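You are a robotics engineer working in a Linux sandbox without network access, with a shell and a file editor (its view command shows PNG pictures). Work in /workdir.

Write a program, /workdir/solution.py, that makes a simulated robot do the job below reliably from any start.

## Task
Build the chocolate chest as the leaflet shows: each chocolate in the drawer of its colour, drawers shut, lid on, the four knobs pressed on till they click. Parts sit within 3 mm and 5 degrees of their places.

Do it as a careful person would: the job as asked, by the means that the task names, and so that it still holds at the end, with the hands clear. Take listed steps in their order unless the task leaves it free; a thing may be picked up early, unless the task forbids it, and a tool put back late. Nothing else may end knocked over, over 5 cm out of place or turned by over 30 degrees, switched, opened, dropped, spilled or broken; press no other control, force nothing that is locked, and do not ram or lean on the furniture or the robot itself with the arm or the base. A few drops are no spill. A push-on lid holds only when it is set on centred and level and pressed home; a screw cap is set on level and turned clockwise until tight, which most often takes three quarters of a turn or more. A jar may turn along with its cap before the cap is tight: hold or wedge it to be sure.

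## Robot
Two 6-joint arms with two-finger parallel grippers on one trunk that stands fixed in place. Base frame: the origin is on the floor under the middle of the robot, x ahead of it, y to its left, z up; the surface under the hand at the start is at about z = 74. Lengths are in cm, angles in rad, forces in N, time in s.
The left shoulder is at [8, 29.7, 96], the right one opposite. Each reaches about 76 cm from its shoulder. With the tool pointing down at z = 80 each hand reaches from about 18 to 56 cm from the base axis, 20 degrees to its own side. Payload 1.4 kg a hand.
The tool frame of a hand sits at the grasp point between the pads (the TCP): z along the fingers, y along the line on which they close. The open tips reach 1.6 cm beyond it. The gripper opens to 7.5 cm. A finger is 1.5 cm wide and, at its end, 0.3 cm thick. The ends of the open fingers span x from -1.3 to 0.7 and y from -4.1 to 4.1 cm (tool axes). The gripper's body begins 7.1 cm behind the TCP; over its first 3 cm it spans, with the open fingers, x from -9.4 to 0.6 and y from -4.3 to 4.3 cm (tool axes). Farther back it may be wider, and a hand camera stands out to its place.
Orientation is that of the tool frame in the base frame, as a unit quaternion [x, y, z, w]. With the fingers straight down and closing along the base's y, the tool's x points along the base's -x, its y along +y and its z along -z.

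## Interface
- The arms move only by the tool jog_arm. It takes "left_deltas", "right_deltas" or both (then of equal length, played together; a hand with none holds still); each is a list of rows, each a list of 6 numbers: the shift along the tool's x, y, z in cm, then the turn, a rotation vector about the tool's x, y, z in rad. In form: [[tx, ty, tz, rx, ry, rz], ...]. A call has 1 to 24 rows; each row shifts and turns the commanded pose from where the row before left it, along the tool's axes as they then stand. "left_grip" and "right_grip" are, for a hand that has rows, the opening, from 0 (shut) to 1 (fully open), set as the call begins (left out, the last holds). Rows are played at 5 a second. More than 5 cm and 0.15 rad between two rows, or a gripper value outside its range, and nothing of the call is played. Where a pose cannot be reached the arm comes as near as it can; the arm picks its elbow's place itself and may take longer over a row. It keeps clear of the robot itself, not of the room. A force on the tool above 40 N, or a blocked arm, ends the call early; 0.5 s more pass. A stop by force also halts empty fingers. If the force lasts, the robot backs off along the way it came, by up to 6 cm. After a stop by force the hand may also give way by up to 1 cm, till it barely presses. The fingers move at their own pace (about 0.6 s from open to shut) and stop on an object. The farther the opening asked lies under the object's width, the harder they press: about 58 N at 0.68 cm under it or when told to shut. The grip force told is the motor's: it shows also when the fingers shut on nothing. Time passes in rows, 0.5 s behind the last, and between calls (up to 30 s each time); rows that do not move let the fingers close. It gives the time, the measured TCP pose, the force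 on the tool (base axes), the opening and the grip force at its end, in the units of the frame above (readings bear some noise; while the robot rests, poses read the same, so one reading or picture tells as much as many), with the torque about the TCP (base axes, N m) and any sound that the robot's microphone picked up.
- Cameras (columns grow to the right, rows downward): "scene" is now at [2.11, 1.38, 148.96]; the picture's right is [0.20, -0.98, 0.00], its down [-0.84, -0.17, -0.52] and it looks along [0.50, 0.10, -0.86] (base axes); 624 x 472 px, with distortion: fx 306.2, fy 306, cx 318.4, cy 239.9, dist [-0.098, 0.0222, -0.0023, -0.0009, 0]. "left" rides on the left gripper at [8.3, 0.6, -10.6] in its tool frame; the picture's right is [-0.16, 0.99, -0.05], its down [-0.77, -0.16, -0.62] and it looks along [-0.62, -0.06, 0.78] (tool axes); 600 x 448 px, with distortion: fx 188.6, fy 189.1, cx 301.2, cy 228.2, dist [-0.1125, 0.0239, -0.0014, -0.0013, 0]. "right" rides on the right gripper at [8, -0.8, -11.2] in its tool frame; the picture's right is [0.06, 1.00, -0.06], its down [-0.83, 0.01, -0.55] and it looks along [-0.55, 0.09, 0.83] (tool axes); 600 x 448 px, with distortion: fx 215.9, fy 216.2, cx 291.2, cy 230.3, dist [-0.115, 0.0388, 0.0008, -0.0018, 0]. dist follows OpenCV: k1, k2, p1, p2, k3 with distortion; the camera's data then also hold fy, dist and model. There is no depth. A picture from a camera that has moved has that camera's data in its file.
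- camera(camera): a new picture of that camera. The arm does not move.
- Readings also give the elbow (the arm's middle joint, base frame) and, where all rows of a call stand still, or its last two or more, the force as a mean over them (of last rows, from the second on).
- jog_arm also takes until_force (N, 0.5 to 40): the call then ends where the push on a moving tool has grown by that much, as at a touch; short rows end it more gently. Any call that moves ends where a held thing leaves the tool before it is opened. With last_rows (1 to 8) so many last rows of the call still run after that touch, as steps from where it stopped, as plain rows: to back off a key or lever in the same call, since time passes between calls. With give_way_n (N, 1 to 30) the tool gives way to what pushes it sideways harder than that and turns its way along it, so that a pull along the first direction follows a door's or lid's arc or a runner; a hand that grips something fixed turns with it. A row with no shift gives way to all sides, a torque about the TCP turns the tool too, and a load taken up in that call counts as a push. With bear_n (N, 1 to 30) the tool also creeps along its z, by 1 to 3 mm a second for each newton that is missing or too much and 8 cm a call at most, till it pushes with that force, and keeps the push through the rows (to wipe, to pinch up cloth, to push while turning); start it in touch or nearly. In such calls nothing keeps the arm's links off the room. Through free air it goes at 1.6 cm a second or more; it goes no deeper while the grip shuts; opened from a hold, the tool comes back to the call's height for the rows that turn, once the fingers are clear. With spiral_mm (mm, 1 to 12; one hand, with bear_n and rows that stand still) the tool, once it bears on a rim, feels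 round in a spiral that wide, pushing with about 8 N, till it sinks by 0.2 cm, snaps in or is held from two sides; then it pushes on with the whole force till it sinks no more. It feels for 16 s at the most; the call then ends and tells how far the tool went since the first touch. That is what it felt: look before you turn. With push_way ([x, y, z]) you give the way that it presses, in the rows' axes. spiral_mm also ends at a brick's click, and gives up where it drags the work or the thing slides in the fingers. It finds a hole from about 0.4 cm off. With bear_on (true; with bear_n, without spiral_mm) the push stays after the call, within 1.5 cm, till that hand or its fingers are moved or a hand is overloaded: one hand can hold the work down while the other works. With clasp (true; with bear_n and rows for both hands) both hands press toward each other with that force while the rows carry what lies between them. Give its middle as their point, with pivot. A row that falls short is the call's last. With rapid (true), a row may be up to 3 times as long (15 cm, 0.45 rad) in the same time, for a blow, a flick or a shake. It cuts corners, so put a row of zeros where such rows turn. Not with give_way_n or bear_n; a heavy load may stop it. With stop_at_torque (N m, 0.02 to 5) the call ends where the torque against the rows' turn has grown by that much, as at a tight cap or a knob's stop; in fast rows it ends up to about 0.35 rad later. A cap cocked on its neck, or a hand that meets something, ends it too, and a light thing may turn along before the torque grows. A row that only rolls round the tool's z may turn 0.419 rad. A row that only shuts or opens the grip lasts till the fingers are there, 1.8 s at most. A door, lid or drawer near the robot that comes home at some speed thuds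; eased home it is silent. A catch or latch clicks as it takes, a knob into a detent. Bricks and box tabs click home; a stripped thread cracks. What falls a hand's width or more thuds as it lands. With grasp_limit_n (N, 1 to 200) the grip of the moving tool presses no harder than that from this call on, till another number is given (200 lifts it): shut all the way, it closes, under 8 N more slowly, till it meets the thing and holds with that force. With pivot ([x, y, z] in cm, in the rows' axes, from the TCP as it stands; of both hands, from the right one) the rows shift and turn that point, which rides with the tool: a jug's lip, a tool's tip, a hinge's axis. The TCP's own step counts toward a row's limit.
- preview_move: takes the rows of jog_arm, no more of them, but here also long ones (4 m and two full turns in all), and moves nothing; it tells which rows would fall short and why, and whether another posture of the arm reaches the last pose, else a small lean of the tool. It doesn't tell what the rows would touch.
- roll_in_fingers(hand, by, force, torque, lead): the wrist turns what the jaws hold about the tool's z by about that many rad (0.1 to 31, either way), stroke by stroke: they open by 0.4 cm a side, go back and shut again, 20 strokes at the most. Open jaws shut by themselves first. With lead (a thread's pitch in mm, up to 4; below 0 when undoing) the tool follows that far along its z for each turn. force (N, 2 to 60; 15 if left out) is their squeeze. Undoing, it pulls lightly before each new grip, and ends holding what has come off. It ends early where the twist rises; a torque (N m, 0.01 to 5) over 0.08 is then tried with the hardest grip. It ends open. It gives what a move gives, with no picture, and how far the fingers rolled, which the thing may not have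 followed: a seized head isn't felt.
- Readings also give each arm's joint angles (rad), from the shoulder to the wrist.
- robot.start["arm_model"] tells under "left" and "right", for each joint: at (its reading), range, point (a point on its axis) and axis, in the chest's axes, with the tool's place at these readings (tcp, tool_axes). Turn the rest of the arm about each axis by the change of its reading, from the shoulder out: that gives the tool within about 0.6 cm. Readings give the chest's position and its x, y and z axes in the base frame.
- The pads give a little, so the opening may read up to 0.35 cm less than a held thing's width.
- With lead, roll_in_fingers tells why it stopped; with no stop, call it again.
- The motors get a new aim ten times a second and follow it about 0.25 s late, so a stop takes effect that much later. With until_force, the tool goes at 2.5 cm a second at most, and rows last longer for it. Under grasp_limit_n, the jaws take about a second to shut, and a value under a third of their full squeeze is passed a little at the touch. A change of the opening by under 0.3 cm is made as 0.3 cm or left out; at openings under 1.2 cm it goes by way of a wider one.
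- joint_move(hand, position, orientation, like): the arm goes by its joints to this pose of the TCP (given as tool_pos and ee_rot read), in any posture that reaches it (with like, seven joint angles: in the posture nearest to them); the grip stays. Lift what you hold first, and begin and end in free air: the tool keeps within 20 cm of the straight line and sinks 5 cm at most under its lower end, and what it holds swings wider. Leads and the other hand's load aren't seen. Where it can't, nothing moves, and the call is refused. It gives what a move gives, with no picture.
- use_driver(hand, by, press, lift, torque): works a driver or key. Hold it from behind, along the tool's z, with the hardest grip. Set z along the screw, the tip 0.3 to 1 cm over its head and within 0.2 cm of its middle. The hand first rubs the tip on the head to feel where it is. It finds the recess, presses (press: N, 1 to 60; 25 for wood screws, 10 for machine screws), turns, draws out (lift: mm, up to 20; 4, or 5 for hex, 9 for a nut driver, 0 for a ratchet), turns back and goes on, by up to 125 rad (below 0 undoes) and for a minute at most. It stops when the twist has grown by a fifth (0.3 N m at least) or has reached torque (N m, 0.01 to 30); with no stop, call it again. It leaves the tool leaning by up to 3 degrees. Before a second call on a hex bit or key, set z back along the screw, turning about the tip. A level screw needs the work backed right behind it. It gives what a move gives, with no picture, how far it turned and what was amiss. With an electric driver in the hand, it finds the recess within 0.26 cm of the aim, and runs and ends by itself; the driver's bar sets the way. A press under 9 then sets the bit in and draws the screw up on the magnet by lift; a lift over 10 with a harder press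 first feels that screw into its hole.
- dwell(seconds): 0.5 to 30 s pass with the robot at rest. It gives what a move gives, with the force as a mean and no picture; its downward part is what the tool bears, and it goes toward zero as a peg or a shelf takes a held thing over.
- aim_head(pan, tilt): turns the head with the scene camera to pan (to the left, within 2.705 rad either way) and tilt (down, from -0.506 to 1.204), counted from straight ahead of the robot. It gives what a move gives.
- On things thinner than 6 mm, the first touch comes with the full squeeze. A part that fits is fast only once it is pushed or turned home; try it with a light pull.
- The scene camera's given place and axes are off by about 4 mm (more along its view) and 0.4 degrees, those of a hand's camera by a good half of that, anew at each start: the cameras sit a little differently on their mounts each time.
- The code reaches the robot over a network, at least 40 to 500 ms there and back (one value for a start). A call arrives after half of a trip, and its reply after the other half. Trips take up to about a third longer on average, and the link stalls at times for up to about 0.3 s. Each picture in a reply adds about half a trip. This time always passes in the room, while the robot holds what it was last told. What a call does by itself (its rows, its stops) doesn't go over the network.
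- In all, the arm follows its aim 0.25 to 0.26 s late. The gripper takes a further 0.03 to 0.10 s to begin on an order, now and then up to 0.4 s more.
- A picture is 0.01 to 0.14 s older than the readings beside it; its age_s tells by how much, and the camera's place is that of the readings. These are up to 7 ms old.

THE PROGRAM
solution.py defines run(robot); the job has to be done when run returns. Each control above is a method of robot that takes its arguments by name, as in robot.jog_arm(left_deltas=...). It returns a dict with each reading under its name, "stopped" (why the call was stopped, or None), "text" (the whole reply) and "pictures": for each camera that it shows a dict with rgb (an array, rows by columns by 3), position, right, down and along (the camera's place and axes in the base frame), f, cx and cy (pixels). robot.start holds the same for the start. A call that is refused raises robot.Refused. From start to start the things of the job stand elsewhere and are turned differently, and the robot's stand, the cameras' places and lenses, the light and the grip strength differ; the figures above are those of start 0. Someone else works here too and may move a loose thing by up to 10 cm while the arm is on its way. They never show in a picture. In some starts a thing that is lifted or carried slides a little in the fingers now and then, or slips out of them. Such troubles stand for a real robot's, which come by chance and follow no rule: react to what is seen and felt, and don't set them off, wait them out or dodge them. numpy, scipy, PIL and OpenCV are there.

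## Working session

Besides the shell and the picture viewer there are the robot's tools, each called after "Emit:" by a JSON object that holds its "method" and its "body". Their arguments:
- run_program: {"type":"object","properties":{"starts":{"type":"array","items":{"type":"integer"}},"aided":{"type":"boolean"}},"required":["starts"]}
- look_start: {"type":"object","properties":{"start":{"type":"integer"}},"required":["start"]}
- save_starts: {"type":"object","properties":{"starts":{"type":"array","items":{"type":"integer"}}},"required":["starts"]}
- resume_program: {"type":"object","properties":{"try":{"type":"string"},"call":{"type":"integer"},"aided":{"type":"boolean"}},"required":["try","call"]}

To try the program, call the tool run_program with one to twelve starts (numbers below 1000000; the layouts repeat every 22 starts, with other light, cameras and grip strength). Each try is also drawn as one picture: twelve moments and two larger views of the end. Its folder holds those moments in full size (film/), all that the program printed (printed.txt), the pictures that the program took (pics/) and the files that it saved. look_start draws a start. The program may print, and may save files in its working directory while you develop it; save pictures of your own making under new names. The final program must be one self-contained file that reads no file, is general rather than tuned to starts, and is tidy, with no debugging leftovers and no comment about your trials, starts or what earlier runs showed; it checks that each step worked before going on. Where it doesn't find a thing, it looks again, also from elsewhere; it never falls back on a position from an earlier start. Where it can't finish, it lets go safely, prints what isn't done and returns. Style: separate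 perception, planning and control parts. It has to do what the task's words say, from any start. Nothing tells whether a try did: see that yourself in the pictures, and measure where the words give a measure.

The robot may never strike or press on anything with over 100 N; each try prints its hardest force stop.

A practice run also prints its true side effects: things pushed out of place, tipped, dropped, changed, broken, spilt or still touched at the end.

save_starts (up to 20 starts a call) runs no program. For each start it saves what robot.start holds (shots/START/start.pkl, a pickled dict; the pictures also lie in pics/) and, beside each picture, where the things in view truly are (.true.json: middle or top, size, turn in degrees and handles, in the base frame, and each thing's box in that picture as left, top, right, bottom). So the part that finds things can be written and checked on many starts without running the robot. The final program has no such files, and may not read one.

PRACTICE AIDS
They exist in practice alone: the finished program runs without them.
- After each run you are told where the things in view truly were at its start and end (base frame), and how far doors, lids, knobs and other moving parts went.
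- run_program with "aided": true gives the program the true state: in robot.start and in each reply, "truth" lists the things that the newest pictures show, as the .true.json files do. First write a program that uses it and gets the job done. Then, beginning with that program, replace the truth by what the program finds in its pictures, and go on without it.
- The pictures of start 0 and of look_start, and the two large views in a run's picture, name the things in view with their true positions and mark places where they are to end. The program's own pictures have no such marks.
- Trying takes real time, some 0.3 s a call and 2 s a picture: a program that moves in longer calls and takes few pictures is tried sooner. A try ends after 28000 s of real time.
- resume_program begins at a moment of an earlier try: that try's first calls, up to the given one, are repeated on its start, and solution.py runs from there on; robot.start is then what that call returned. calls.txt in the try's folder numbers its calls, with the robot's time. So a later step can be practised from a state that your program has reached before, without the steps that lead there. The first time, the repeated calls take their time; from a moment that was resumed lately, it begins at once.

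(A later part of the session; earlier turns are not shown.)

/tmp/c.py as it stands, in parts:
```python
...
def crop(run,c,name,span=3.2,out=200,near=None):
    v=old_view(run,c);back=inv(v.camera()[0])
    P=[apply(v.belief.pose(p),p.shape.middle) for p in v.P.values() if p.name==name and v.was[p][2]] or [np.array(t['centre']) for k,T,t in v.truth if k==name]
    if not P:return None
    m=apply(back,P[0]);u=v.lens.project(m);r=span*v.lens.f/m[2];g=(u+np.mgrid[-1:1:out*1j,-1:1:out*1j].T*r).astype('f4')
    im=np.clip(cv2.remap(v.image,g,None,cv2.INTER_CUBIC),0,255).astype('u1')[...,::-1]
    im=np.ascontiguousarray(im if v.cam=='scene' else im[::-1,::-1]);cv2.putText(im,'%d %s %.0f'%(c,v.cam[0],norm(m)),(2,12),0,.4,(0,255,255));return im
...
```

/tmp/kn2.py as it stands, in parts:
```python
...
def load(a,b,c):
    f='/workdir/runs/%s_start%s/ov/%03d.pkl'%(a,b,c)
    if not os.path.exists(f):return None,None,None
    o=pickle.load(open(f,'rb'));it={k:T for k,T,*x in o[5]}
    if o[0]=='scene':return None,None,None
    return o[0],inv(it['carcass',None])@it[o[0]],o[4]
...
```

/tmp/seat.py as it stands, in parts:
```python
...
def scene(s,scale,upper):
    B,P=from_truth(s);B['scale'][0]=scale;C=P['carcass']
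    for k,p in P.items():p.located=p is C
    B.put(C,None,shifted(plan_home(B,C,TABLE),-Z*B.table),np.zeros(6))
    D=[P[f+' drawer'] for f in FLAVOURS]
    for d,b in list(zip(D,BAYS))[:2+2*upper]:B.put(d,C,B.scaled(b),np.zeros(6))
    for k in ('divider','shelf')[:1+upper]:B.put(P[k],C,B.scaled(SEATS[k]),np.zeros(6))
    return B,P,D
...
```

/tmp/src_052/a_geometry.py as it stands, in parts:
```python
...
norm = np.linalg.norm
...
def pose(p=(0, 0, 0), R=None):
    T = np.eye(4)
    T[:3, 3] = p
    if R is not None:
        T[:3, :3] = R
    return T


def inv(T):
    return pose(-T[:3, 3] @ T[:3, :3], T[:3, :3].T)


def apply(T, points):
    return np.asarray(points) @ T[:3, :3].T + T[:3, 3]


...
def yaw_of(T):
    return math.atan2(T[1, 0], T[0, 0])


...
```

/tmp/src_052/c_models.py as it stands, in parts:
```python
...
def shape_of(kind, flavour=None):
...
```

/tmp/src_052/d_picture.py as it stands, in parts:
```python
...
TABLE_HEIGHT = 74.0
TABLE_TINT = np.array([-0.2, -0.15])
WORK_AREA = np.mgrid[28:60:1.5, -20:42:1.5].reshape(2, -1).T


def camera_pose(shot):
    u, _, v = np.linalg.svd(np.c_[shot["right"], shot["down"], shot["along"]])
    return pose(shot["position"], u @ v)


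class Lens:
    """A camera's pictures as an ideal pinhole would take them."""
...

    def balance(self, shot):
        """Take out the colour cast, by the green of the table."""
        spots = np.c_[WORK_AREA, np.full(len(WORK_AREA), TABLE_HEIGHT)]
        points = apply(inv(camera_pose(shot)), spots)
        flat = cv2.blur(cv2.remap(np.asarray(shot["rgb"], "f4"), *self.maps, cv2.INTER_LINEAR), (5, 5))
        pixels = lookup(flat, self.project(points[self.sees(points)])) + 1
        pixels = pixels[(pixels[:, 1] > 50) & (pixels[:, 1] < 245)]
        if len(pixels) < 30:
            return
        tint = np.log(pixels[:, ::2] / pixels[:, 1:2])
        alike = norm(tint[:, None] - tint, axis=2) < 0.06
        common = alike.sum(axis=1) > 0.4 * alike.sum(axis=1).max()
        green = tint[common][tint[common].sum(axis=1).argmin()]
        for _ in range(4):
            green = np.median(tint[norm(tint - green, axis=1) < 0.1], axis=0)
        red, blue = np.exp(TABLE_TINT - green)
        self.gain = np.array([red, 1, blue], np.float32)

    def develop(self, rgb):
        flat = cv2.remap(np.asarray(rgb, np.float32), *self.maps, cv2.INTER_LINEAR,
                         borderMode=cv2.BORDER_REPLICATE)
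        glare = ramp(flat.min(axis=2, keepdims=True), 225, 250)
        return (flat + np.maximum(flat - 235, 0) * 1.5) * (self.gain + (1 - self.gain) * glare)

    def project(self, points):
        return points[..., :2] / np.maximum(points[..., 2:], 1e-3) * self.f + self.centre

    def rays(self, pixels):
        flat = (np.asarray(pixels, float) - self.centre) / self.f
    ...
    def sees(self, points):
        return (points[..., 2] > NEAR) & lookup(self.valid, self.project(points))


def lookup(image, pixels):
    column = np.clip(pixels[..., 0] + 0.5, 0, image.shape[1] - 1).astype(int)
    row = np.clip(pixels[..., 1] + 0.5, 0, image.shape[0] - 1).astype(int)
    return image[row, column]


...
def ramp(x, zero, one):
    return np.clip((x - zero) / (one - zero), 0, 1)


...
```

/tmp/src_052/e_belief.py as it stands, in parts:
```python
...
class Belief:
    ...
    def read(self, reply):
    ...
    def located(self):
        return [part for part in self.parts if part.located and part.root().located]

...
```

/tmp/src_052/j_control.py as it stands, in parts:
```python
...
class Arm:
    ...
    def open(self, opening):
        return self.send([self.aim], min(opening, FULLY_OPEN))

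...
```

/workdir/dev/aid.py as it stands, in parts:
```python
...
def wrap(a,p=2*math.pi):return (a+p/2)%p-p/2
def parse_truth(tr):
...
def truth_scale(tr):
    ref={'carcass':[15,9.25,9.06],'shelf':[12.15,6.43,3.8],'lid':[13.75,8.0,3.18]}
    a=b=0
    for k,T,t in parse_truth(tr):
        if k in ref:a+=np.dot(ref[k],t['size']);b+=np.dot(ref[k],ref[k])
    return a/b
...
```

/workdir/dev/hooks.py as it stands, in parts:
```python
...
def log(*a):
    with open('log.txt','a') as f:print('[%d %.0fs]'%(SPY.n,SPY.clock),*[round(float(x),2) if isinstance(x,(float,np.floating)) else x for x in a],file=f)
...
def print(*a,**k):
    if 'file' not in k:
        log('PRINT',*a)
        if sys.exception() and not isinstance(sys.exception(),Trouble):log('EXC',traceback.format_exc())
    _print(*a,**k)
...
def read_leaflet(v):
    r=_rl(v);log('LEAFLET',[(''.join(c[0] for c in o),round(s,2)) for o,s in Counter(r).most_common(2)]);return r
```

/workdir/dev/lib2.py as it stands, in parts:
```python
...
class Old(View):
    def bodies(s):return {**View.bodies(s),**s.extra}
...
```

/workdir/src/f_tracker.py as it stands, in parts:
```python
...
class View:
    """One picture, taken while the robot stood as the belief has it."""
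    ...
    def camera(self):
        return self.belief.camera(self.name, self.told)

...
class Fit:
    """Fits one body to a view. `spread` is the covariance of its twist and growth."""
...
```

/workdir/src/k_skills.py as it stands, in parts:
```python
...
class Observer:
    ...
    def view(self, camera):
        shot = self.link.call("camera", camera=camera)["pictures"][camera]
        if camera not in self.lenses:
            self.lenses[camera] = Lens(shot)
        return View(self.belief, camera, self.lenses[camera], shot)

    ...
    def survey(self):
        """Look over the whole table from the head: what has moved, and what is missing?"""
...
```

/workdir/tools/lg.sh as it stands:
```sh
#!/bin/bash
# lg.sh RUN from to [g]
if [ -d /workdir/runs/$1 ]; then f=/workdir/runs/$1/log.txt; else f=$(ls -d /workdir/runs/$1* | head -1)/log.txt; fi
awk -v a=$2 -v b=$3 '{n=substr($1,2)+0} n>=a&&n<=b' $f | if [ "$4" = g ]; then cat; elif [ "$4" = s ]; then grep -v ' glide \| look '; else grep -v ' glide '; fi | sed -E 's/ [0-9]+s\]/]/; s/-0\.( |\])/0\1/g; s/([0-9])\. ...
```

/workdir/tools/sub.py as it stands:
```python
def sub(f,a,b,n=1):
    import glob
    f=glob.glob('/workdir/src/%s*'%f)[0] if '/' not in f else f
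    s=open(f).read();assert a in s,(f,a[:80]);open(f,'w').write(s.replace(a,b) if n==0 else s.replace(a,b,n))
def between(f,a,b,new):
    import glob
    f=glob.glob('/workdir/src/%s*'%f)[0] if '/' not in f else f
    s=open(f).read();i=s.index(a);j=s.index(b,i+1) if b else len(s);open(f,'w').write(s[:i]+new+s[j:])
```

```bash
cd /workdir && cat src/g_search.py; ls /tmp/*.py dev
```

```text
# =============================================================================
# Perception 4: finding parts anywhere on the table, and reading the leaflet
# =============================================================================

def resting(shape, R, scale):
    """The pose over the table's origin in which the shape, turned by R, just touches it."""
    middle = R @ shape.middle * scale
    lowest = (shape.skin @ R[2]).min() * scale if R[2, 2] < 0.9999 else 0
    return pose((-middle[0], -middle[1], -lowest), R)


def come_to_rest(belief, part, T):
    """The pose on the table into which a part settles when it is let go at T."""
    face = max([UPRIGHT, *TIPPED[part.kind], *(R @ rot_z(math.pi) for R in TIPPED[part.kind])],
               key=lambda R: R[2] @ T[2, :3])[2]
    up = T[:3, :3] @ face
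    R = rot_exp(unit(np.cross(up, Z)) * math.acos(min(up[2], 1.0))) @ T[:3, :3]
    middle = apply(T, part.shape.middle * belief.scale)
    return shifted(resting(part.shape, R, belief.scale), (*middle[:2], belief.table))


def on_level(view, pixels, height):
    """Where the pixels' rays meet the level `height` above the table."""
    camera = view.camera()[0]
    rays = view.lens.rays(pixels) @ camera[:3, :3].T
    drop = view.belief.table + height - camera[2, 3]
    return camera[:3, 3] + rays * drop / np.minimum(rays[..., 2:], -1e-3)


def table_outline(view):
    """The corners of the green table top, as far as the view shows it."""
    green = view.colour_map(COLOUR["table"], 1) * view.lens.valid[::2, ::2] > 0.6
    green = cv2.morphologyEx(green.astype("u1"), cv2.MORPH_OPEN, np.ones((3, 3), "u1"))
    brightness = view.hsv[::2, ::2, 2]
    green &= brightness > 0.55 * (brightness * green).sum() / (green.sum() + 1)
    _, labels, stats, _ = cv2.connectedComponentsWithStats(green)
    areas = stats[1:, cv2.CC_STAT_AREA]
    large = np.isin(labels, 1 + np.nonzero(areas > areas.sum() / 20)[0])
    spots = on_level(view, np.argwhere(large)[:, ::-1] * 2, 0)[:, :2]
    spots = np.vstack([spots[norm(spots - WORK_AREA.mean(axis=0), axis=1) < 70], WORK_AREA])
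    return cv2.convexHull(spots.astype("f4"))


def side_wall(outline):
    """The plane, facing the robot, of the wall along the table's left edge."""
    edges = (outline - np.roll(outline, 1, axis=0))[:, 0]
    sideways = max((rot_z(yaw)[:, 1] for yaw in np.linspace(-0.45, 0.45, 91)),
                   key=lambda way: norm(edges, axis=1) @ np.exp(-(unit(edges) @ way[:2] / 0.04) ** 2))
    return np.append(-sideways, (outline @ sideways[:2]).max() - 1.0)


def inside(outline, point):
    return cv2.pointPolygonTest(outline, (float(point[0]), float(point[1])), True)


def blobs(view, colour, placed, join=0):
    """Middles and areas of the patches of a colour that no known body accounts for."""
    known = np.zeros(view.image.shape[:2], "u1")
    for shape, T, scale in placed:
        for piece in shape.solids:
            if piece.colour == colour or piece.colour >= COLOUR["wood"]:
                corners = apply(T, piece.corners * scale)
                if (corners[:, 2] > NEAR).sum() > 2:
                    pixels = view.lens.project(corners[corners[:, 2] > NEAR])
                    cv2.fillConvexPoly(known, cv2.convexHull(pixels.round().astype("i4")), 1)
    mask = (view.colour_map(colour) > 0.5) & view.lens.valid
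    mask = (mask & (cv2.dilate(known, np.ones((3, 3), "u1")) == 0)).astype("u1")
    mask = cv2.morphologyEx(mask, cv2.MORPH_CLOSE if join > 0 else cv2.MORPH_OPEN,
                            np.ones((abs(join) + 1,) * 2, "u1"))
    _, _, stats, middles = cv2.connectedComponentsWithStats(mask)
    return middles[1:], stats[1:, cv2.CC_STAT_AREA]


def match_shapes(view, shape, colour, others, poses, middle):
    """Slide the shape at each pose over the picture; gives overlaps and poses."""
    lens, back, scale = view.lens, inv(view.camera()[0]), view.belief.scale
    centre, depth = lens.project(apply(back, middle)), apply(back, middle)[2]
    corners = np.vstack([apply(back @ T, shape.boxes.reshape(-1, 3) * scale) for T in poses])
    if corners[:, 2].min() < NEAR:
        return []
    step = max(abs(lens.project(corners) - centre).max() / 13, 0.4)
    level = int(np.clip(math.log2(step) + 0.3, 0, 4))
    window, patch = (centre + np.mgrid[-n:n + 1, -n:n + 1].T * step for n in (27, 17))
    near = [b for b in others if may_hide((shape, back @ poses[0], 2 * scale), b)]
    stage = view.stage(near or others[:1])
    distance, shown = (a.reshape(55, 55) for a in stage.cast(window.reshape(-1, 2))[:2])
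    open_view = ((distance > depth) & lookup(lens.valid, window)).astype("f4")
    bare = open_view * (shown < 0)
    mat = bare * sample(view.colour_map(COLOUR["table"], level), window / 2 ** level)
    charts, found = {}, []

    def overlap(chart, mask):
        return cv2.matchTemplate(chart, mask.astype("f4"), cv2.TM_CCORR)

    for T in poses:
        model = view.stage([(shape, back @ T, scale)])
        colours = model.colours[model.cast(patch.reshape(-1, 2))[1]].reshape(35, 35)
        weights = np.where(colours == COLOUR["table"], 0, TELLING[colours])
        hits = 0
        for c in {colour, *np.unique(colours[weights > 0])}:
            if c not in charts:
                charts[c] = (sample(view.colour_map(c, level), window / 2 ** level) * open_view
                             * (stage.colours[shown] != c))
            hits = hits + overlap(charts[c], weights * (colours == c))
        body = (colours != COLOUR["table"]).astype("u1")
        rim = (cv2.dilate(body, np.ones((9, 9), "u1")) - body) * TELLING[colour]
        score = hits / (overlap(0.3 + 0.7 * open_view, weights) + overlap(charts[colour], rim) + 1)
        score *= overlap(mat, rim) >= 0.25 * overlap(bare, rim) - 4
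        _, best, _, place = cv2.minMaxLoc(score)
        spot = on_level(view, centre + (np.array(place) - 10) * step, middle[2] - view.belief.table)
        found.append((best, shifted(T, spot - middle)))
    return found


def sightings(view, part, shape, others, table):
    """Pixels where a patch of the part's colour and of a likely size lies over the table."""
    corners = shape.boxes[shape.colours == part.colour].reshape(-1, 3)
    size = np.prod(np.ptp(corners, axis=0).clip(1.5) * view.belief.scale) ** (1 / 3)
    join = {"carcass": 6, "lid": 6, "shelf": -3}.get(part.kind, 0)
    for pixel, area in zip(*blobs(view, part.colour, others, join)):
        spot = on_level(view, pixel, shape.middle[2])
        share = area / (size * view.lens.f / apply(inv(view.camera()[0]), spot)[2]) ** 2
        if area >= 6 and 0.1 < share < 6 and inside(table, spot) > -1:
            yield pixel


def headings(part, R):
    """The turn R at all yaws in which the part looks different."""
    level = abs(R[2, 2]) > 0.99
    count = 24 if not level or part.kind == "carcass" else 1 if part.is_round else 12
    return [rot_z(k * math.pi / 12) @ R for k in range(count)]


def levels_under(view, pixel, others):
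    """Heights of what a thing that is seen at a pixel may lie on: the table, or other parts."""
    pixels, camera = pixel + np.mgrid[-6:7:6, -6:7:6].reshape(2, -1).T, view.camera()[0]
    depth, shown, normals = view.stage(others).cast(pixels)
    heights = apply(camera, view.lens.rays(pixels) * depth[:, None])[:, 2] - view.belief.table
    return {0.0, *heights[(shown >= 0) & (normals @ camera[2, :3] > 0.99) & (heights < 12)].round(1)}


def sign_of_foot(view, part, T):
    """From -1 to 1: whether a round part at T (in the camera's frame) shows its foot, if it should.

    A knob has its dark socket there, and a chocolate is evenly lit.
    """
    angles = np.arange(12) * math.pi / 6
    rings = np.c_[np.cos(angles), np.sin(angles), 0 * angles] * np.c_[[0.1, 0.35, 0.62, 0.8]][..., None]
    pixels = view.lens.project(apply(T, rings * part.shape.high[0] * view.belief.scale))
    light = np.log(sample(view.hsv, pixels)[..., 2] + 10)
    if part.kind == "knob":
        sign = ramp(np.median(light[2]) - light[0].min(), 0.1, 0.4)
    else:
        sign = ramp(light.std(), 0.12, 0.04)
    return (2 * sign - 1) * ramp(unit(T[:3, 3]) @ T[:3, 2], 0.3, 0.6)


Guess = namedtuple("Guess", "score merit pose askew")
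FOOT_WEIGHT = {"knob": 0.3, "chocolate": 0.12}


def weigh(view, part, shape, others, T, overlap, askew):
    """Fit a shape from the pose T on. Unless askew, it keeps its height and its side up."""
    belief, back = view.belief, inv(view.camera()[0])
    doubt = [0.9, 0.9, 0.9, 0.18, 0.18, 0.18] if askew else [0.6, 0.6, 0.3, 0.01, 0.01, 0.12]
    loose = np.vstack([adjoint(back @ pose(apply(T, shape.middle))) * doubt, np.zeros(6)])
    spread = loose @ loose.T + np.diag([0] * 6 + [belief.cov[0, 0]])
    fit = Fit(view, (shape, back @ T, belief.scale), others, spread)
    found = inv(back) @ fit.placed()[1]
    if not askew:
        pixel = view.lens.project(apply(back, found[:3, 3]))
        found = pose(on_level(view, pixel, T[2, 3] - belief.table),
                     rot_z(yaw_of(found @ inv(T))) @ T[:3, :3])
    hint = FOOT_WEIGHT[part.kind] * sign_of_foot(view, part, fit.placed()[1]) if part.is_round else 0
    return Guess(fit.merit + overlap / 2 + hint, fit.merit, found, askew)


def guesses(view, part, table, turns, spot=None):
    """Poses in which a view may show a part that lies in one of some ways, or (None) askew.

    With a spot, only the patches nearest to it are tried.
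    """
    belief, scale, shape = view.belief, view.belief.scale, joined(view.belief.pieces(part))
    others = [body for thing, body in view.bodies().items() if thing not in belief.family(part)]
    groups = ([headings(part, R) for R in turns] if turns
              else Rotation.random(1200, random_state=0).as_matrix().reshape(4, -1, 3, 3))
    pixels, matches = list(sightings(view, part, shape, others, table)), []
    each, in_all = (24, 40) if part.is_round else (6, 8 * len(turns)) if turns else (15, 60)
    if spot is not None:
        expected = view.lens.project(apply(inv(view.camera()[0]), spot))
        pixels = sorted(pixels, key=lambda pixel: norm(pixel - expected))[:1 if part.located else 3]
    for pixel, group in itertools.product(pixels, groups):
        rise = np.mean([apply(resting(shape, R, scale), shape.middle * scale)[2] for R in group[:20]])
        levels = levels_under(view, pixel, others) if turns else (0.5, 3.5, 7)
        for level in levels if part.tumbled else [0]:
            middle = on_level(view, pixel, level + rise)
            poses = [pose(middle - R @ shape.middle * scale, R) for R in group]
            found = match_shapes(view, shape, part.colour, others, poses, middle)
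            matches += sorted(found, key=lambda match: -match[0])[:each]
    matches = sorted(matches, key=lambda match: -match[0])[:in_all]
    if part.located and matches and not turns:
        matches.append((matches[0][0], belief.pose(part)))
    weighed = [weigh(view, part, shape, others, T, overlap, not turns)
               for overlap, T in matches if overlap > 0.45]
    return [guess for guess in weighed if guess.merit
            and (spot is None or norm(guess.pose[:3, 3] - spot) < (12 if part.located else 30))]


def half_turns(belief, plate, T):
    """The four poses in which a plate takes up the same room as at T."""
    middle = pose(plate.shape.middle * belief.scale)
    return [T @ middle @ pose(R=R) @ inv(middle)
            for R in (UPRIGHT, rot_x(math.pi), rot_y(math.pi), rot_z(math.pi))]


def adopt(view, part, guess):
    T, askew = guess.pose, guess.askew
    if part.kind == "divider":
        T = max(half_turns(view.belief, part, T), key=lambda U: U[2, 2])
        askew = askew or T[2, 2] > 0.5
    sigma = ANY_WAY * 0.6 if askew else ON_TABLE * 0.8
    view.belief.put(part, None, shifted(T, -Z * view.belief.table), sigma)
    part.facing = 0.0
    track_part(view, part, 0.0)


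def find(view, part, table):
    """Search a view for a part that stands upright."""
    found = guesses(view, part, table, [UPRIGHT])
    if found:
        adopt(view, part, max(found, key=lambda guess: guess.score))


def is_alike(part, T, U):
    """Whether two poses of a part are about the same, as far as its outline tells."""
    _, along, up = np.sum(T[:3, :3] * U[:3, :3], axis=0)
    return (norm(apply(T, part.shape.middle) - apply(U, part.shape.middle)) < 1.2
            and (abs(up) if part.kind == "divider" else up) > 0.92
            and (part.is_round or abs(along) > 0.95))


def gap_to_others(belief, part, T, shrink=0.0):
    """The distance, up to 1 cm, from a part at T that is made smaller by `shrink` to the others."""
    scale = belief.scale * (1 - shrink / part.shape.radius)
    body = part.shape, T @ pose(part.shape.middle * (belief.scale - scale)), scale
    return min(gap_between(body, (p.shape, belief.pose(p), belief.scale), 1.0)
               for p in belief.located() if p.root() is not part)


def make_out(view, part, table, spot=None):
    """Search a close view for a part that may lie in any way, near a spot or its known place.

    Plain ways get the preference, and so do those that the last views have shown, too.
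    """
    def rank(guess):
        earlier = [max([1.3] + [old.score for old in olds if is_alike(part, old.pose, guess.pose)])
                   for olds in part.glimpses]
        plain = (0.1 if part.tumbled else 0.3) * (tilt_of(guess.pose) < 0.1) - 0.2 * guess.askew
        overlaps = gap_to_others(belief, part, guess.pose, 0.8) < -0.05
        far = max(0, norm(apply(guess.pose, part.shape.middle) - spot) - 5)
        return np.mean([guess.score, *earlier]) + plain - 0.4 * overlaps - 0.04 * far

    belief = view.belief
    if spot is None:
        spot = apply(belief.pose(part), part.shape.middle)
    found = guesses(view, part, table, [UPRIGHT, *TIPPED[part.kind]], spot)
    if part.tumbled and not part.is_round and all(guess.merit < 1.6 for guess in found):
        found += [guess for guess in guesses(view, part, table, None, spot)
                  if guess.merit > 1.3 and gap_to_others(belief, part, guess.pose) < 0.8]
        if part.located and view.confirms(part):
            found.append(Guess(view.fits[part].merit + 0.4, 0, belief.pose(part), True))
    if found:
        best, part.glimpses = max(found, key=rank), [found, *part.glimpses[:4]]
        if not (part.located and view.confirms(part) and is_alike(part, belief.pose(part), best.pose)):
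            adopt(view, part, best)
    return part.located and view.confirms(part)


def spot_in_drawer(view, part, drawer):
    """Where in an open drawer a patch like a small part stands out; None if nowhere."""
    placed, lens = view.bodies(), view.lens
    placed.pop(part, None)
    spots = np.mgrid[-2.2:2.3:0.2, -2.8:2.9:0.2, 1.7:2].reshape(3, -1).T
    points = apply(placed[drawer][1], spots * view.belief.scale)
    depth = view.stage(list(placed.values())).cast(lens.project(points))[0]
    seen = lens.sees(points) & (depth > points[:, 2])
    hsv = lookup(view.hsv, lens.project(points[seen]))
    vivid, choices = likeness(hsv, part.colour) * vividness(hsv), [(0.14, None)]
    for spot in spots[::3]:
        apart = norm(spots[seen] - spot, axis=1) / part.shape.high[0]
        patch, rest = vivid[apart < 0.7], vivid[apart > 1.25]
        if len(patch) > 25 * part.shape.high[0] ** 2 and len(rest) > 120:
            choices.append((patch.mean() - np.percentile(rest, 80), spot))
    return max(choices, key=lambda choice: choice[0])[1]


def find_in_drawers(view, part):
    """Whether a small part is seen to have fallen into a drawer."""
    for drawer in view.belief.located():
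        if part.is_round and drawer.kind == "drawer" and view.confirms(drawer.root()):
            spot = spot_in_drawer(view, part, drawer)
            if spot is not None:
                view.belief.put(part, drawer, pose(spot - part.shape.middle), ANY_WAY * 0.3)
                return True
    return False


# Where each bay's colour is printed, in cm to the right and up: the drawer in its panel, in that
# panel's list of parts, and its chocolate in the next panel's list.
LEAFLET_MARKS = ([(0, 0), (6.2, 5.4), (16.6, 5.4)], [(2.2, -1.0), (3.4, 5.4), (13.8, 5.4)],
                 [(-10.7, -7.6), (-4.1, -3.7), (6.3, -3.8)], [(-8.5, -8.5), (-6.9, -3.7), (3.5, -3.8)])


def read_leaflet(view):
    """How well each order of the colours over the bays fits the leaflet, from 0 to 1."""
    back, density = inv(view.camera()[0]), 2.5
    across, up = np.meshgrid(np.arange(-42, 42, 1 / density), np.arange(0, 45, 1 / density))
    points = np.dstack([across, up, 0 * up])
    votes = dict.fromkeys(itertools.permutations(FLAVOURS), 0.0)
    for distance, yaw in itertools.product((70, 77, 84, 91), np.linspace(-0.4, 0.4, 9)):
        sheet = pose((distance, 15, view.belief.table), rot_z(yaw) @ rot_y(0.4) @ np.c_[-Y, Z, -X])
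        flat = sample(view.image, view.lens.project(apply(back @ sheet, points)))
        hsv = to_hsv(flat / cv2.medianBlur(flat.clip(1, 255).astype("u1"), 25) * 160)
        bays = [{} for _ in BAYS]
        for flavour in FLAVOURS:
            chart = cv2.dilate(cv2.blur(likeness(hsv, COLOUR[flavour]), (3, 3)), None) + 0.05
            for bay, marks in zip(bays, LEAFLET_MARKS):
                bay[flavour] = np.prod([np.roll(chart, (-round(y * density), -round(x * density)),
                                                (0, 1)) for x, y in marks], axis=0)
        for a, b, c, d in votes:
            upper_row = cv2.dilate(bays[2][c] * bays[3][d], None, iterations=3)
            fit = float((bays[0][a] * bays[1][b] * upper_row).max()) ** (1 / 12)
            votes[a, b, c, d] = max(votes[a, b, c, d], fit)
    return votes
/tmp/br.py
/tmp/c.py
/tmp/c2.py
/tmp/cs.py
/tmp/cs2.py
/tmp/d.py
/tmp/d2.py
/tmp/dv.py
/tmp/e.py
/tmp/far.py
/tmp/h.py
/tmp/kn.py
/tmp/kn2.py
/tmp/m.py
/tmp/p.py
/tmp/pl.py
/tmp/r.py
/tmp/r48.py
/tmp/rb.py
/tmp/rc.py
/tmp/rd.py
/tmp/reach.py
/tmp/s.py
/tmp/seat.py
/tmp/seat2.py
/tmp/t.py
/tmp/t2.py
/tmp/w.py
/tmp/wall.py

dev:
aid.py
armerr.py
ba.py
base0.py
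best.py
cols.py
cols2.py
e1.py
e2.py
e3.py
e4.py
e5.py
fine.py
fing.py
fitlib.py
hooks.py
kin0.py
leaf.py
lib.py
lib2.py
pmodels.py
replay.py
t1.py
t2.py
tsurvey.py
x1.py
x10.py
x11.py
x12.py
x13.py
x14.py
x15.py
x2.py
x3.py
x4.py
x5.py
x6.py
x7.py
x8.py
x9.py
```

Emit:
{"method": "save_starts", "body": {"starts": [61,62,1000,1001,1002,1003,1004,1005,1006,1007,1008,1009,1010,1011,1012,1013,1014,1015,1016,1017]}}

```text
shots/61: start.pkl, pics/000_scene.true.json, pics/000_right.true.json, pics/000_left.true.json
shots/62: start.pkl, pics/000_scene.true.json, pics/000_right.true.json, pics/000_left.true.json
shots/1000: start.pkl, pics/000_scene.true.json, pics/000_right.true.json, pics/000_left.true.json
shots/1001: start.pkl, pics/000_scene.true.json, pics/000_right.true.json, pics/000_left.true.json
shots/1002: start.pkl, pics/000_scene.true.json, pics/000_right.true.json, pics/000_left.true.json
shots/1003: start.pkl, pics/000_scene.true.json, pics/000_right.true.json, pics/000_left.true.json
shots/1004: start.pkl, pics/000_scene.true.json, pics/000_right.true.json, pics/000_left.true.json
shots/1005: start.pkl, pics/000_scene.true.json, pics/000_right.true.json, pics/000_left.true.json
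shots/1006: start.pkl, pics/000_scene.true.json, pics/000_right.true.json, pics/000_left.true.json
shots/1007: start.pkl, pics/000_scene.true.json, pics/000_right.true.json, pics/000_left.true.json
shots/1008: start.pkl, pics/000_scene.true.json, pics/000_right.true.json, pics/000_left.true.json
shots/1009: start.pkl, pics/000_scene.true.json, pics/000_right.true.json, pics/000_left.true.json
shots/1010: start.pkl, pics/000_scene.true.json, pics/000_right.true.json, pics/000_left.true.json
shots/1011: start.pkl, pics/000_scene.true.json, pics/000_right.true.json, pics/000_left.true.json
shots/1012: start.pkl, pics/000_scene.true.json, pics/000_right.true.json, pics/000_left.true.json
shots/1013: start.pkl, pics/000_scene.true.json, pics/000_right.true.json, pics/000_left.true.json
shots/1014: start.pkl, pics/000_scene.true.json, pics/000_right.true.json, pics/000_left.true.json
shots/1015: start.pkl, pics/000_scene.true.json, pics/000_right.true.json, pics/000_left.true.json
shots/1016: start.pkl, pics/000_scene.true.json, pics/000_right.true.json, pics/000_left.true.json
shots/1017: start.pkl, pics/000_scene.true.json, pics/000_right.true.json, pics/000_left.true.json
```

```bash
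cd /workdir && cat dev/tsurvey.py; cat dev/aid.py; python3 - <<'EOF'
from PIL import Image
import numpy as np,cv2
a=np.array(Image.open('/workdir/runs/056_start61/pics/007_scene.png').convert('RGB')).astype('f4')
b=np.array(Image.open('/workdir/runs/056_start62/pics/007_scene.png').convert('RGB')).astype('f4') if __import__('os').path.exists('/workdir/runs/056_start62/pics/007_scene.png') else a
for im in (a,b):
    p=im[300:320,300:400].reshape(-1,3);print(p.mean(0),p.std(0))
o=np.vstack([(a[180:300,130:430]*3).clip(0,255),b[180:300,130:430]]).astype('u1')
Image.fromarray(cv2.resize(o,None,fx=2.5,fy=2.5,interpolation=cv2.INTER_NEAREST)).save('/tmp/a.png')
EOF
```

```text
exec(open('/workdir/dev/lib2.py').read())
ims=[]
for n in sys.argv[1:]:
    d='shots/'+n;start=pickle.load(open(d+'/start.pkl','rb'));t0=time.time()
    B=Belief(start);shot=start['pictures']['scene'];v=View(B,'scene',Lens(shot),shot);tab=table_outline(v)
    j=json.load(open(glob.glob(d+'/pics/*scene.true.json')[0]));tr=parse_truth(j if isinstance(j,list) else j['things'])
    for k in ['carcass','lid','shelf']+['drawer '+f for f in FLAVOURS]+['divider']+['chocolate '+f for f in FLAVOURS]+['knob']*4:
        p=B.add_part(*k.split());find(v,p,tab,height=0.65*(k=='divider'))
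    out=[];used=set()
    for p in B.located():
        T=B.pose(p);c=[(norm(T[:2,3]-U[:2,3]),i) for i,(k,U,_) in enumerate(tr) if k==p.name]
        if not c or min(c)[0]>2.5:out.append('FALSE %s %s'%(p.name,T[:2,3].round()));continue
        i=min(c)[1];used.add(i);e=wrap(yaw_of(T)-yaw_of(tr[i][1]),2*np.pi if p.kind=='carcass' else np.pi)
        if not p.is_round and abs(e)>0.08:out.append('YAW %s %.2f'%(p.name,e))
    for i,(k,U,_) in enumerate(tr):
        if i not in used:
            f=Fit(v,(shape_of(*k.split()[::-1]),inv(v.camera()[0])@U,B.scale),list(v.bodies().values()),np.eye(7)*1e-12)
            if f.shown>0.5:out.append('miss %s %.1f %.0f'%(k,f.shown,inside(tab,U[:3,3])))
    vo=sorted(read_leaflet(v).items(),key=lambda a:-a[1])[:2]
    lab=' '.join(''.join(c[0] for c in o)+'%.2f'%s for o,s in vo)
    print(n,'%.0fs'%(time.time()-t0),len(used),'z%.1f s%.3f'%(B.table-tr[0][1][2,3],B.scale-truth_scale([t for *_,t in tr])),lab,out)
    c=v.lens.project(apply(inv(v.camera()[0]),[80,12,92]));im=cv2.resize(cv2.getRectSubPix(v.image.clip(0,255).astype('u1'),(190,110),tuple(c))[...,::-1],None,fx=2,fy=2,interpolation=cv2.INTER_CUBIC);cv2.putText(im,n+' '+lab,(3,14),0,.55,(0,255,255),1);ims.append(im)
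grid(ims,5,'tmp/m.png')
np.set_printoptions(precision=2,suppress=True,linewidth=200)
def wrap(a,p=2*math.pi):return (a+p/2)%p-p/2
def parse_truth(tr):
    out=[]
    for t in tr:
        n=t['name'];w=n.split()
        k={'chest carcass':'carcass','gold divider':'divider','white shelf insert':'shelf','gold bow lid':'lid','gold drawer knob':'knob'}.get(n)
        if 'paper drawer' in n:k=w[0]+' drawer'
        if 'foil chocolate' in n:k=w[0]+' chocolate'
        if not k:continue
        T=pose([*t['centre'][:2],t['foot_top_z'][0]],rot_z(rad(t['yaw'])))
        if 'drawer' in k:T=T@pose([0,0.25,0])
        out.append((k,T,t))
    return out
def truth_scale(tr):
    ref={'carcass':[15,9.25,9.06],'shelf':[12.15,6.43,3.8],'lid':[13.75,8.0,3.18]}
    a=b=0
    for k,T,t in parse_truth(tr):
        if k in ref:a+=np.dot(ref[k],t['size']);b+=np.dot(ref[k],ref[k])
    return a/b
def overlay(view,zoom=2,focus=None,size=None):
    v=cv2.resize(np.clip(view.image[...,::-1],0,255).astype('u1'),None,fx=zoom,fy=zoom,interpolation=cv2.INTER_CUBIC)
    placed=view.bodies();st=view.stage(list(placed.values()));c=view.lens.centre
    for i,k in enumerate(placed):
        if isinstance(k,tuple):continue
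        o=st.outline(i,5/zoom+1)
        if k is focus and len(o.pixels):c=o.pixels.mean(0)
        col=(255,255,0) if view.confirms(k) else (0,0,255) if k in view.fits else (0,255,255)
        for u in o.pixels:
            u=np.round((u+.5)*zoom-.5).astype(int);v[u[1]:u[1]+1+(zoom>2),u[0]:u[0]+1+(zoom>2)]=col
    if size:
        x0,y0=(np.clip(c-size/2,0,np.array(view.lens.size)-size)*zoom).astype(int);v=v[y0:y0+int(size*zoom),x0:x0+int(size*zoom)]
    return np.ascontiguousarray(v[::-1,::-1] if view.name!='scene' else v)
def grid(ims,cols,f):
    H=max(i.shape[0] for i in ims);W=max(i.shape[1] for i in ims);M=np.zeros((-(-len(ims)//cols)*H,cols*W,3),'u1')
    for k,i in enumerate(ims): M[k//cols*H:k//cols*H+i.shape[0],k%cols*W:k%cols*W+i.shape[1]]=i
    cv2.imwrite(f,M)
[32.9985 41.3705 30.1795] [2.7207537 2.9402769 2.6559906]
[103.5965 112.7785 105.716 ] [12.355252 19.485983 10.03213 ]
```

View /tmp/a.png

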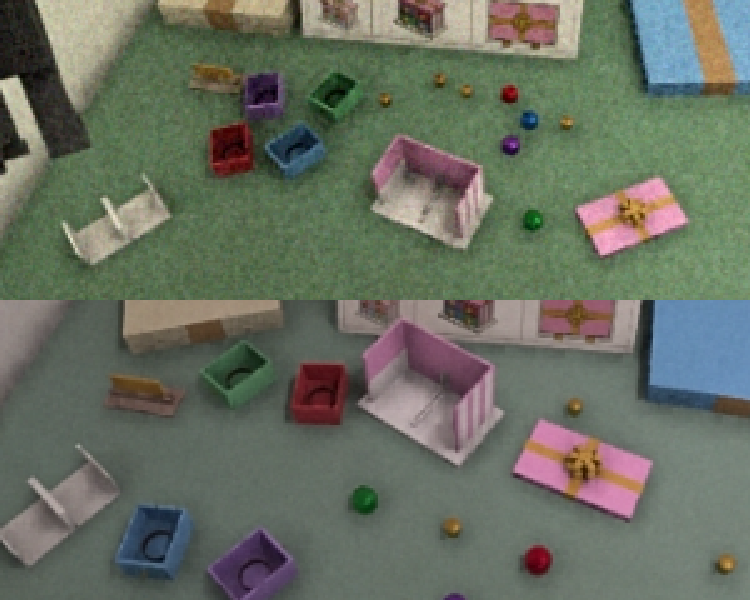

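```bash
cd /workdir && cp -r src /tmp/src_056 && cat > /tmp/sv.py <<'EOF'
exec(open('/workdir/dev/lib2.py').read())
class Fake:
    class Refused(Exception):pass
    def __init__(s,st):s.start=st
def one(n):
    d='/workdir/shots/%s'%n;start=pickle.load(open(d+'/start.pkl','rb'));t0=time.time()
    O=Observer(Fake(start));B=O.belief;shot=start['pictures']['scene'];O.park=lambda *a:None
    L=Lens(shot);O.view=lambda c:View(B,'scene',L,shot)
    vo=sorted(read_leaflet(O.view(0)).items(),key=lambda a:-a[1])[:2]
    v=O.survey();tab=O.table
    j=json.load(open(glob.glob(d+'/pics/*scene.true.json')[0]));tr=parse_truth(j if isinstance(j,list) else j['things'])
    out=[];used=set()
    for p in B.located():
        if p.kind=='stand':continue
        T=B.pose(p);c=[(norm(T[:2,3]-U[:2,3]),i) for i,(k,U,_) in enumerate(tr) if k==p.name]
        if not c or min(c)[0]>2.5:out.append('FALSE %s %s'%(p.name,T[:2,3].round()));continue
        i=min(c)[1];used.add(i);e=wrap(yaw_of(T)-yaw_of(tr[i][1]),2*np.pi if p.kind=='carcass' else np.pi)
        if not p.is_round and abs(e)>0.12:out.append('YAW %s %.2f'%(p.name,e))
    for i,(k,U,_) in enumerate(tr):
        if i not in used:
            f=Fit(v,(shape_of(*k.split()[::-1]),inv(v.camera()[0])@U,B.scale),list(v.bodies().values()),np.eye(7)*1e-12)
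            if f.shown>0.7:out.append('miss %s %.1f'%(k,f.shown))
    lab=' '.join(''.join(c[0] for c in o)+'%.2f'%s for o,s in vo)
    if out or vo[0][1]<1.3*vo[1][1] or ALL:print(n,'%.0fs'%(time.time()-t0),len(used),L.gain,'z%.1f s%.3f'%(B.table-tr[0][1][2,3],B.scale-truth_scale([t for *_,t in tr])),lab,out,flush=True)
ALL=len(sys.argv)>1 and len(sys.argv)<8
from multiprocessing import Pool
with Pool(2) as p:p.map(one,sys.argv[1:] or sorted(os.listdir('/workdir/shots'),key=int),1)
EOF
time python3 /tmp/sv.py > /tmp/sv_before.txt 2>&1; cut -c1-220 /tmp/sv_before.txt | sed 's/chocolate/choc/g'
```

```text
multiprocessing.pool.RemoteTraceback: 
"""
Traceback (most recent call last):
  File "/tmp/sv.py", line 7, in one
    O=Observer(Fake(start));B=O.belief;shot=start['pictures']['scene'];O.park=lambda *a:None
  File "/workdir/src/k_skills.py", line 15, in __init__
    self.arms = {hand: Arm(self.link, self.belief, hand) for hand in HANDS}
                       ~~~^^^^^^^^^^^^^^^^^^^^^^^^^^^^^^
  File "/workdir/src/j_control.py", line 84, in __init__
    self.restate()
    ~~~~~~~~~~~~^^
  File "/workdir/src/j_control.py", line 105, in restate
    self.belief.read(self.link.call(
                     ~~~~~~~~~~~~~~^
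  File "/workdir/src/j_control.py", line 27, in call
    reply = getattr(self.robot, control)(**arguments)
            ~~~~~~~^^^^^^^^^^^^^^^^^^^^^
AttributeError: 'Fake' object has no attribute 'joint_move'
"""

The above exception was the direct cause of the following exception:

Traceback (most recent call last):
  File "/tmp/sv.py", line 27, in <module>
    with Pool(2) as p:p.map(one,sys.argv[1:] or sorted(os.listdir('/workdir/shots'),key=int),1)
                      ~~~~~^^^^^^^^^^^^^^^^^^^^^^^^^^^^^^^^^^^^^^^^^^^^^^^^^^^^^^^^^^^^^^^^^^^^
AttributeError: 'Fake' object has no attribute 'joint_move'
real	0m2.897s
user	0m3.742s
sys	0m0.885s
```

```bash
cd /workdir && sed -i 's/^def one(n):/Arm.restate=lambda s:None\ndef one(n):/' /tmp/sv.py && time python3 /tmp/sv.py > /tmp/sv_before.txt 2>&1; cut -c1-220 /tmp/sv_before.txt | sed 's/chocolate/choc/g' | tail -60
```

```text
5 2s 9 [1.13 1.   0.98] z-0.7 s0.007 gbpr0.88 gbrp0.42 ['FALSE green choc [57. 23.]']
4 2s 13 [0.98 1.   1.06] z-0.6 s-0.010 rpgb0.77 prgb0.39 ['miss green choc 1.0']
9 2s 11 [1.02 1.   0.96] z0.8 s-0.019 gprb0.24 gpbr0.18 ['YAW green drawer 0.15']
11 1s 9 [0.97 1.   1.17] z-0.6 s-0.003 bgpr0.42 bgrp0.24 ['miss knob 1.0']
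10 2s 9 [0.95 1.   0.99] z0.5 s-0.018 bprg0.13 pbgr0.13 ['FALSE shelf [79.  7.]', 'miss blue choc 1.0']
16 1s 7 [1.01 1.   1.06] z-0.5 s-0.009 bgpr0.60 bgrp0.31 ['FALSE blue choc [46. 23.]', 'miss blue choc 1.0']
18 2s 10 [0.95 1.   1.  ] z-0.7 s-0.007 bgpr0.84 bgrp0.40 ['miss knob 1.0']
19 2s 13 [0.93 1.   0.99] z-0.9 s0.001 rgbp0.61 grbp0.35 ['YAW green drawer 1.55']
23 2s 10 [0.97 1.   1.14] z0.6 s-0.020 rgbp0.57 rgpb0.32 ['FALSE shelf [ 32. -50.]']
24 2s 7 [1.   1.   0.95] z0.6 s-0.006 bgpr0.75 gbpr0.37 ['FALSE shelf [ 38. -33.]']
42 3s 13 [0.96 1.   1.  ] z0.0 s0.001 grbp0.84 rgbp0.40 ['miss blue choc 1.0']
45 2s 10 [1.07 1.   1.01] z0.6 s-0.021 rgbp0.85 grbp0.42 ['FALSE purple choc [47. 26.]', 'miss purple choc 1.0']
49 2s 8 [1.04 1.   1.04] z-0.7 s0.011 gbpr0.65 gbrp0.35 ['FALSE green choc [57. 23.]', 'FALSE knob [ 28. -19.]']
50 3s 15 [0.95 1.   1.04] z-0.7 s0.009 rpgb0.43 prgb0.27 ['miss blue choc 1.0']
53 2s 10 [0.99 1.   1.07] z0.9 s-0.013 gprb0.47 gpbr0.27 ['YAW red drawer -0.27', 'FALSE blue drawer [88.  9.]']
55 2s 8 [0.93 1.   0.97] z-0.6 s-0.014 bgpr0.82 gbpr0.38 ['YAW purple drawer -1.52', 'miss blue choc 1.0']
54 2s 9 [0.96 1.   1.02] z0.5 s-0.020 bgpr0.28 bgrp0.21 ['miss red choc 0.8']
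61 1s 6 [1. 1. 1.] z0.9 s-0.023 gbpr0.58 bgpr0.33 ['miss divider 1.0', 'miss shelf 0.8', 'miss purple drawer 1.0', 'miss red drawer 1.0', 'miss red choc 1.0', 'miss knob 1.0', 'miss knob 1.0']
62 2s 10 [0.9  1.   0.94] z-0.6 s-0.018 bgpr0.69 bgrp0.35 ['FALSE shelf [ 28. -37.]']
73 2s 10 [0.9 1.  1.1] z0.6 s-0.016 gprb0.63 pgrb0.31 ['FALSE knob [ 47. -15.]', 'miss knob 1.0']
76 2s 11 [0.85 1.   0.99] z0.3 s-0.006 bgpr0.70 gbpr0.35 ['miss divider 1.0']
77 1s 9 [1.07 1.   0.92] z-0.5 s0.006 bgpr0.79 bgrp0.41 ['FALSE shelf [ 29. -49.]']
95 2s 12 [1.09 1.   0.95] z0.5 s-0.021 gprb0.60 gpbr0.35 ['FALSE knob [ 49. -16.]']
98 2s 11 [0.86 1.   1.01] z0.3 s-0.016 bgpr0.69 gbpr0.35 ['FALSE blue choc [67. -7.]', 'miss divider 1.0', 'miss blue choc 1.0']
99 2s 13 [1.02 1.   0.89] z-0.7 s0.015 bgpr0.68 bgrp0.35 ['FALSE divider [65. 41.]', 'miss divider 1.0']
121 2s 9 [0.96 1.   1.01] z-0.6 s-0.007 bgpr0.70 gbpr0.35 ['FALSE purple drawer [67. 19.]']
136 1s 5 [1.01 1.   1.12] z-0.5 s-0.000 rpgb0.62 prgb0.32 ['miss knob 0.9']
165 1s 5 [0.9  1.   1.08] z-0.6 s0.002 bgpr0.61 gbpr0.32 ['miss knob 0.7']
187 1s 8 [0.99 1.   1.06] z-0.6 s-0.006 bgpr0.58 bgrp0.32 ['FALSE shelf [ 30. -48.]']
231 2s 9 [0.92 1.   0.99] z-0.5 s-0.011 bgpr0.61 gbpr0.32 ['YAW purple drawer 1.56']
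302 2s 13 [0.95 1.   0.99] z-0.5 s-0.005 bgpr0.40 bgrp0.24 ['miss knob 0.8']
306 2s 15 [1.06 1.   0.98] z0.1 s-0.009 grbp0.83 rgbp0.40 ['YAW green drawer -1.55']
307 3s 14 [1.07 1.   0.92] z-0.2 s0.005 gbpr0.74 gbrp0.38 ['miss green choc 1.0']
1000 2s 11 [1.03 1.   1.07] z0.5 s-0.015 bgpr0.63 bgrp0.32 ['FALSE blue choc [94. -5.]', 'FALSE knob [ 49. -13.]', 'miss divider 1.0', 'miss blue choc 1.0']
1006 2s 9 [0.98 1.   0.96] z-0.4 s0.007 bgpr0.62 bgrp0.32 ['YAW purple drawer 0.19']
1007 1s 12 [1.05 1.   1.15] z1.0 s-0.011 gbpr0.61 gbrp0.33 ['YAW purple drawer 0.13']
1009 2s 12 [0.92 1.   0.99] z-0.8 s-0.005 rgbp0.38 rgpb0.23 ['FALSE blue drawer [98. -8.]']
1011 2s 12 [1.02 1.   1.09] z-0.2 s0.002 gbpr0.63 gbrp0.33 ['miss knob 1.0', 'miss knob 1.0', 'miss knob 1.0']
1013 2s 10 [0.96 1.   1.01] z0.4 s-0.033 rgbp0.29 grbp0.18 ['FALSE shelf [ 34. -50.]']
1014 2s 12 [0.91 1.   0.99] z0.5 s-0.010 bgpr0.47 gbpr0.26 ['FALSE divider [48. 60.]']
1016 2s 8 [0.99 1.   1.05] z-0.4 s0.009 rpgb0.75 prgb0.39 ['FALSE red choc [50. 34.]']
1017 2s 9 [1.03 1.   1.04] z-0.7 s-0.000 gbpr0.68 bgpr0.35 ['FALSE green choc [53. 27.]']
real	1m34.146s
user	3m4.159s
sys	0m0.890s
```

```bash
cd /workdir && python3 - <<'EOF'
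exec(open('tools/sub.py').read())
between('d_','    def balance(self, shot):','    def project(self, points):','''    def balance(self, shot):
        """Take out the colour cast and make up for dim light, by the green of the table."""
        spots = np.c_[WORK_AREA, np.full(len(WORK_AREA), TABLE_HEIGHT)]
        points = apply(inv(camera_pose(shot)), spots)
        flat = cv2.remap(np.asarray(shot["rgb"], np.float32), *self.maps, cv2.INTER_LINEAR)
        pixels = lookup(cv2.blur(flat, (5, 5)), self.project(points[self.sees(points)])) + 1
        darkest = min(50, 0.55 * np.percentile(flat[..., 1][self.valid], 75))
        pixels = pixels[(pixels[:, 1] > darkest) & (pixels[:, 1] < 245)]
        if len(pixels) < 30:
            return
        tint = np.log(pixels[:, ::2] / pixels[:, 1:2])
        alike = norm(tint[:, None] - tint, axis=2) < 0.06
        common = alike.sum(axis=1) > 0.4 * alike.sum(axis=1).max()
        green = tint[common][tint[common].sum(axis=1).argmin()]
        for _ in range(4):
            table = norm(tint - green, axis=1) < 0.1
            green = np.median(tint[table], axis=0)
        red, blue = np.exp(TABLE_TINT - green)
        self.gain = np.float32([red, 1, blue]) * max(1, TABLE_LIGHT / np.median(pixels[table, 1]))

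    def develop(self, rgb):
        flat = cv2.remap(np.asarray(rgb, np.float32), *self.maps, cv2.INTER_LINEAR,
                         borderMode=cv2.BORDER_REPLICATE)
        glare = ramp(flat.min(axis=2, keepdims=True), 225, 250)
        gain = self.gain + (self.gain[1] - self.gain) * glare
        return (flat + np.maximum(flat - 235, 0) * 1.5) * gain

''')
sub('d_','TABLE_TINT = np.array([-0.2, -0.15])\n','TABLE_TINT = np.array([-0.2, -0.15])\nTABLE_LIGHT = 100\n')
EOF
sed -n '/def balance/,/def rays/p' src/d_picture.py | tail -16; python3 /tmp/sv.py 61 73 29 99 13 | cut -c1-220
```

```text
            table = norm(tint - green, axis=1) < 0.1
            green = np.median(tint[table], axis=0)
        red, blue = np.exp(TABLE_TINT - green)
        self.gain = np.float32([red, 1, blue]) * max(1, TABLE_LIGHT / np.median(pixels[table, 1]))

    def develop(self, rgb):
        flat = cv2.remap(np.asarray(rgb, np.float32), *self.maps, cv2.INTER_LINEAR,
                         borderMode=cv2.BORDER_REPLICATE)
        glare = ramp(flat.min(axis=2, keepdims=True), 225, 250)
        gain = self.gain + (self.gain[1] - self.gain) * glare
        return (flat + np.maximum(flat - 235, 0) * 1.5) * gain

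    def project(self, points):
        return points[..., :2] / np.maximum(points[..., 2:], 1e-3) * self.f + self.centre

    def rays(self, pixels):
61 2s 13 [2.45 2.41 2.8 ] z0.7 s-0.014 gbpr0.58 bgpr0.33 ['FALSE knob [60. 22.]', 'FALSE knob [61. 26.]']
73 2s 10 [1.43 1.59 1.75] z0.5 s-0.014 gprb0.62 pgrb0.31 ['FALSE knob [ 48. -15.]', 'miss knob 1.0']
13 2s 7 [1.1  1.11 1.09] z-0.8 s0.010 bgpr0.62 bgrp0.33 []
99 2s 13 [1.26 1.24 1.1 ] z-0.7 s0.015 bgpr0.68 bgrp0.35 ['FALSE divider [65. 41.]', 'miss divider 1.0']multiprocessing.pool.RemoteTraceback: 
"""
Traceback (most recent call last):
  File "/tmp/sv.py", line 7, in one
    d='/workdir/shots/%s'%n;start=pickle.load(open(d+'/start.pkl','rb'));t0=time.time()
                                              ~~~~^^^^^^^^^^^^^^^^^^^^^
FileNotFoundError: [Errno 2] No such file or directory: '/workdir/shots/29/start.pkl'
"""

The above exception was the direct cause of the following exception:

Traceback (most recent call last):
  File "/tmp/sv.py", line 28, in <module>
    with Pool(2) as p:p.map(one,sys.argv[1:] or sorted(os.listdir('/workdir/shots'),key=int),1)
                      ~~~~~^^^^^^^^^^^^^^^^^^^^^^^^^^^^^^^^^^^^^^^^^^^^^^^^^^^^^^^^^^^^^^^^^^^^
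FileNotFoundError: [Errno 2] No such file or directory: '/workdir/shots/29/start.pkl'
```

```bash
cd /workdir && tools/lg.sh 056_start62 25 66 | cut -c1-170; python3 -c "
from PIL import Image
im=Image.open('runs/056_start62/pics/007_scene.png').crop((60,130,560,400)).resize((900,486));im.save('/tmp/a.png')"
```

```text
[29] look r [-3.1 -2.8 7.6 3.9 1.6 -0.4] 8
[32] look r [0.7 -1 1.8 -0.1 0 0.1] 8
[35] look r [-0.1 -0.6 -1 -0.1 -0.1 0.1] 5
[38] look r [0.6 -0.6 -0.2 0.1 0 0.4] 7
[41] look r [1.1 -0.3 0.1 -0.1 0.1 0.2] 4
[41] 1.05 74.47
[42] CHECKPOINT -1
[42] PRINT Setback: there is no way to grasp the lid.
[46] SURVEY missing ['lid'] wall [0.06 -1 0 70.81] off []
[47] SURVEY missing ['lid'] wall [0.06 -1 0 70.81] off []
[47] LOOKAT [52 0 75]
[51] look l [1 0.4 1.4 -0.1 0.1 0.1] 4
[51] FIND lid True 1.84 [52.5 0.3 0] 78 up [0 0 1] 001:2.21 0s true (1.1, -102.0, 0)
[51] LOOKAT [53 0 76]
[54] look l [0.7 0 -0.4 0 0.1 0.1] 6 | lid 1 0.80 0.89 0.64 [0.2 0.1 0 0 0 0]
[54] FIND lid True 1.62 [52.5 0.3 0] 78 up [0 0 1] 001:1.93 0s true (1.1, -102.0, 0)
[59] look l [-0.6 -0.1 -0.2 0 -0.1 0] 1 | lid 1 0.79 0.93 0.21 [0 0 0 0 0 0]
[61] PRINT Setback: there is no way to grasp the lid.
```

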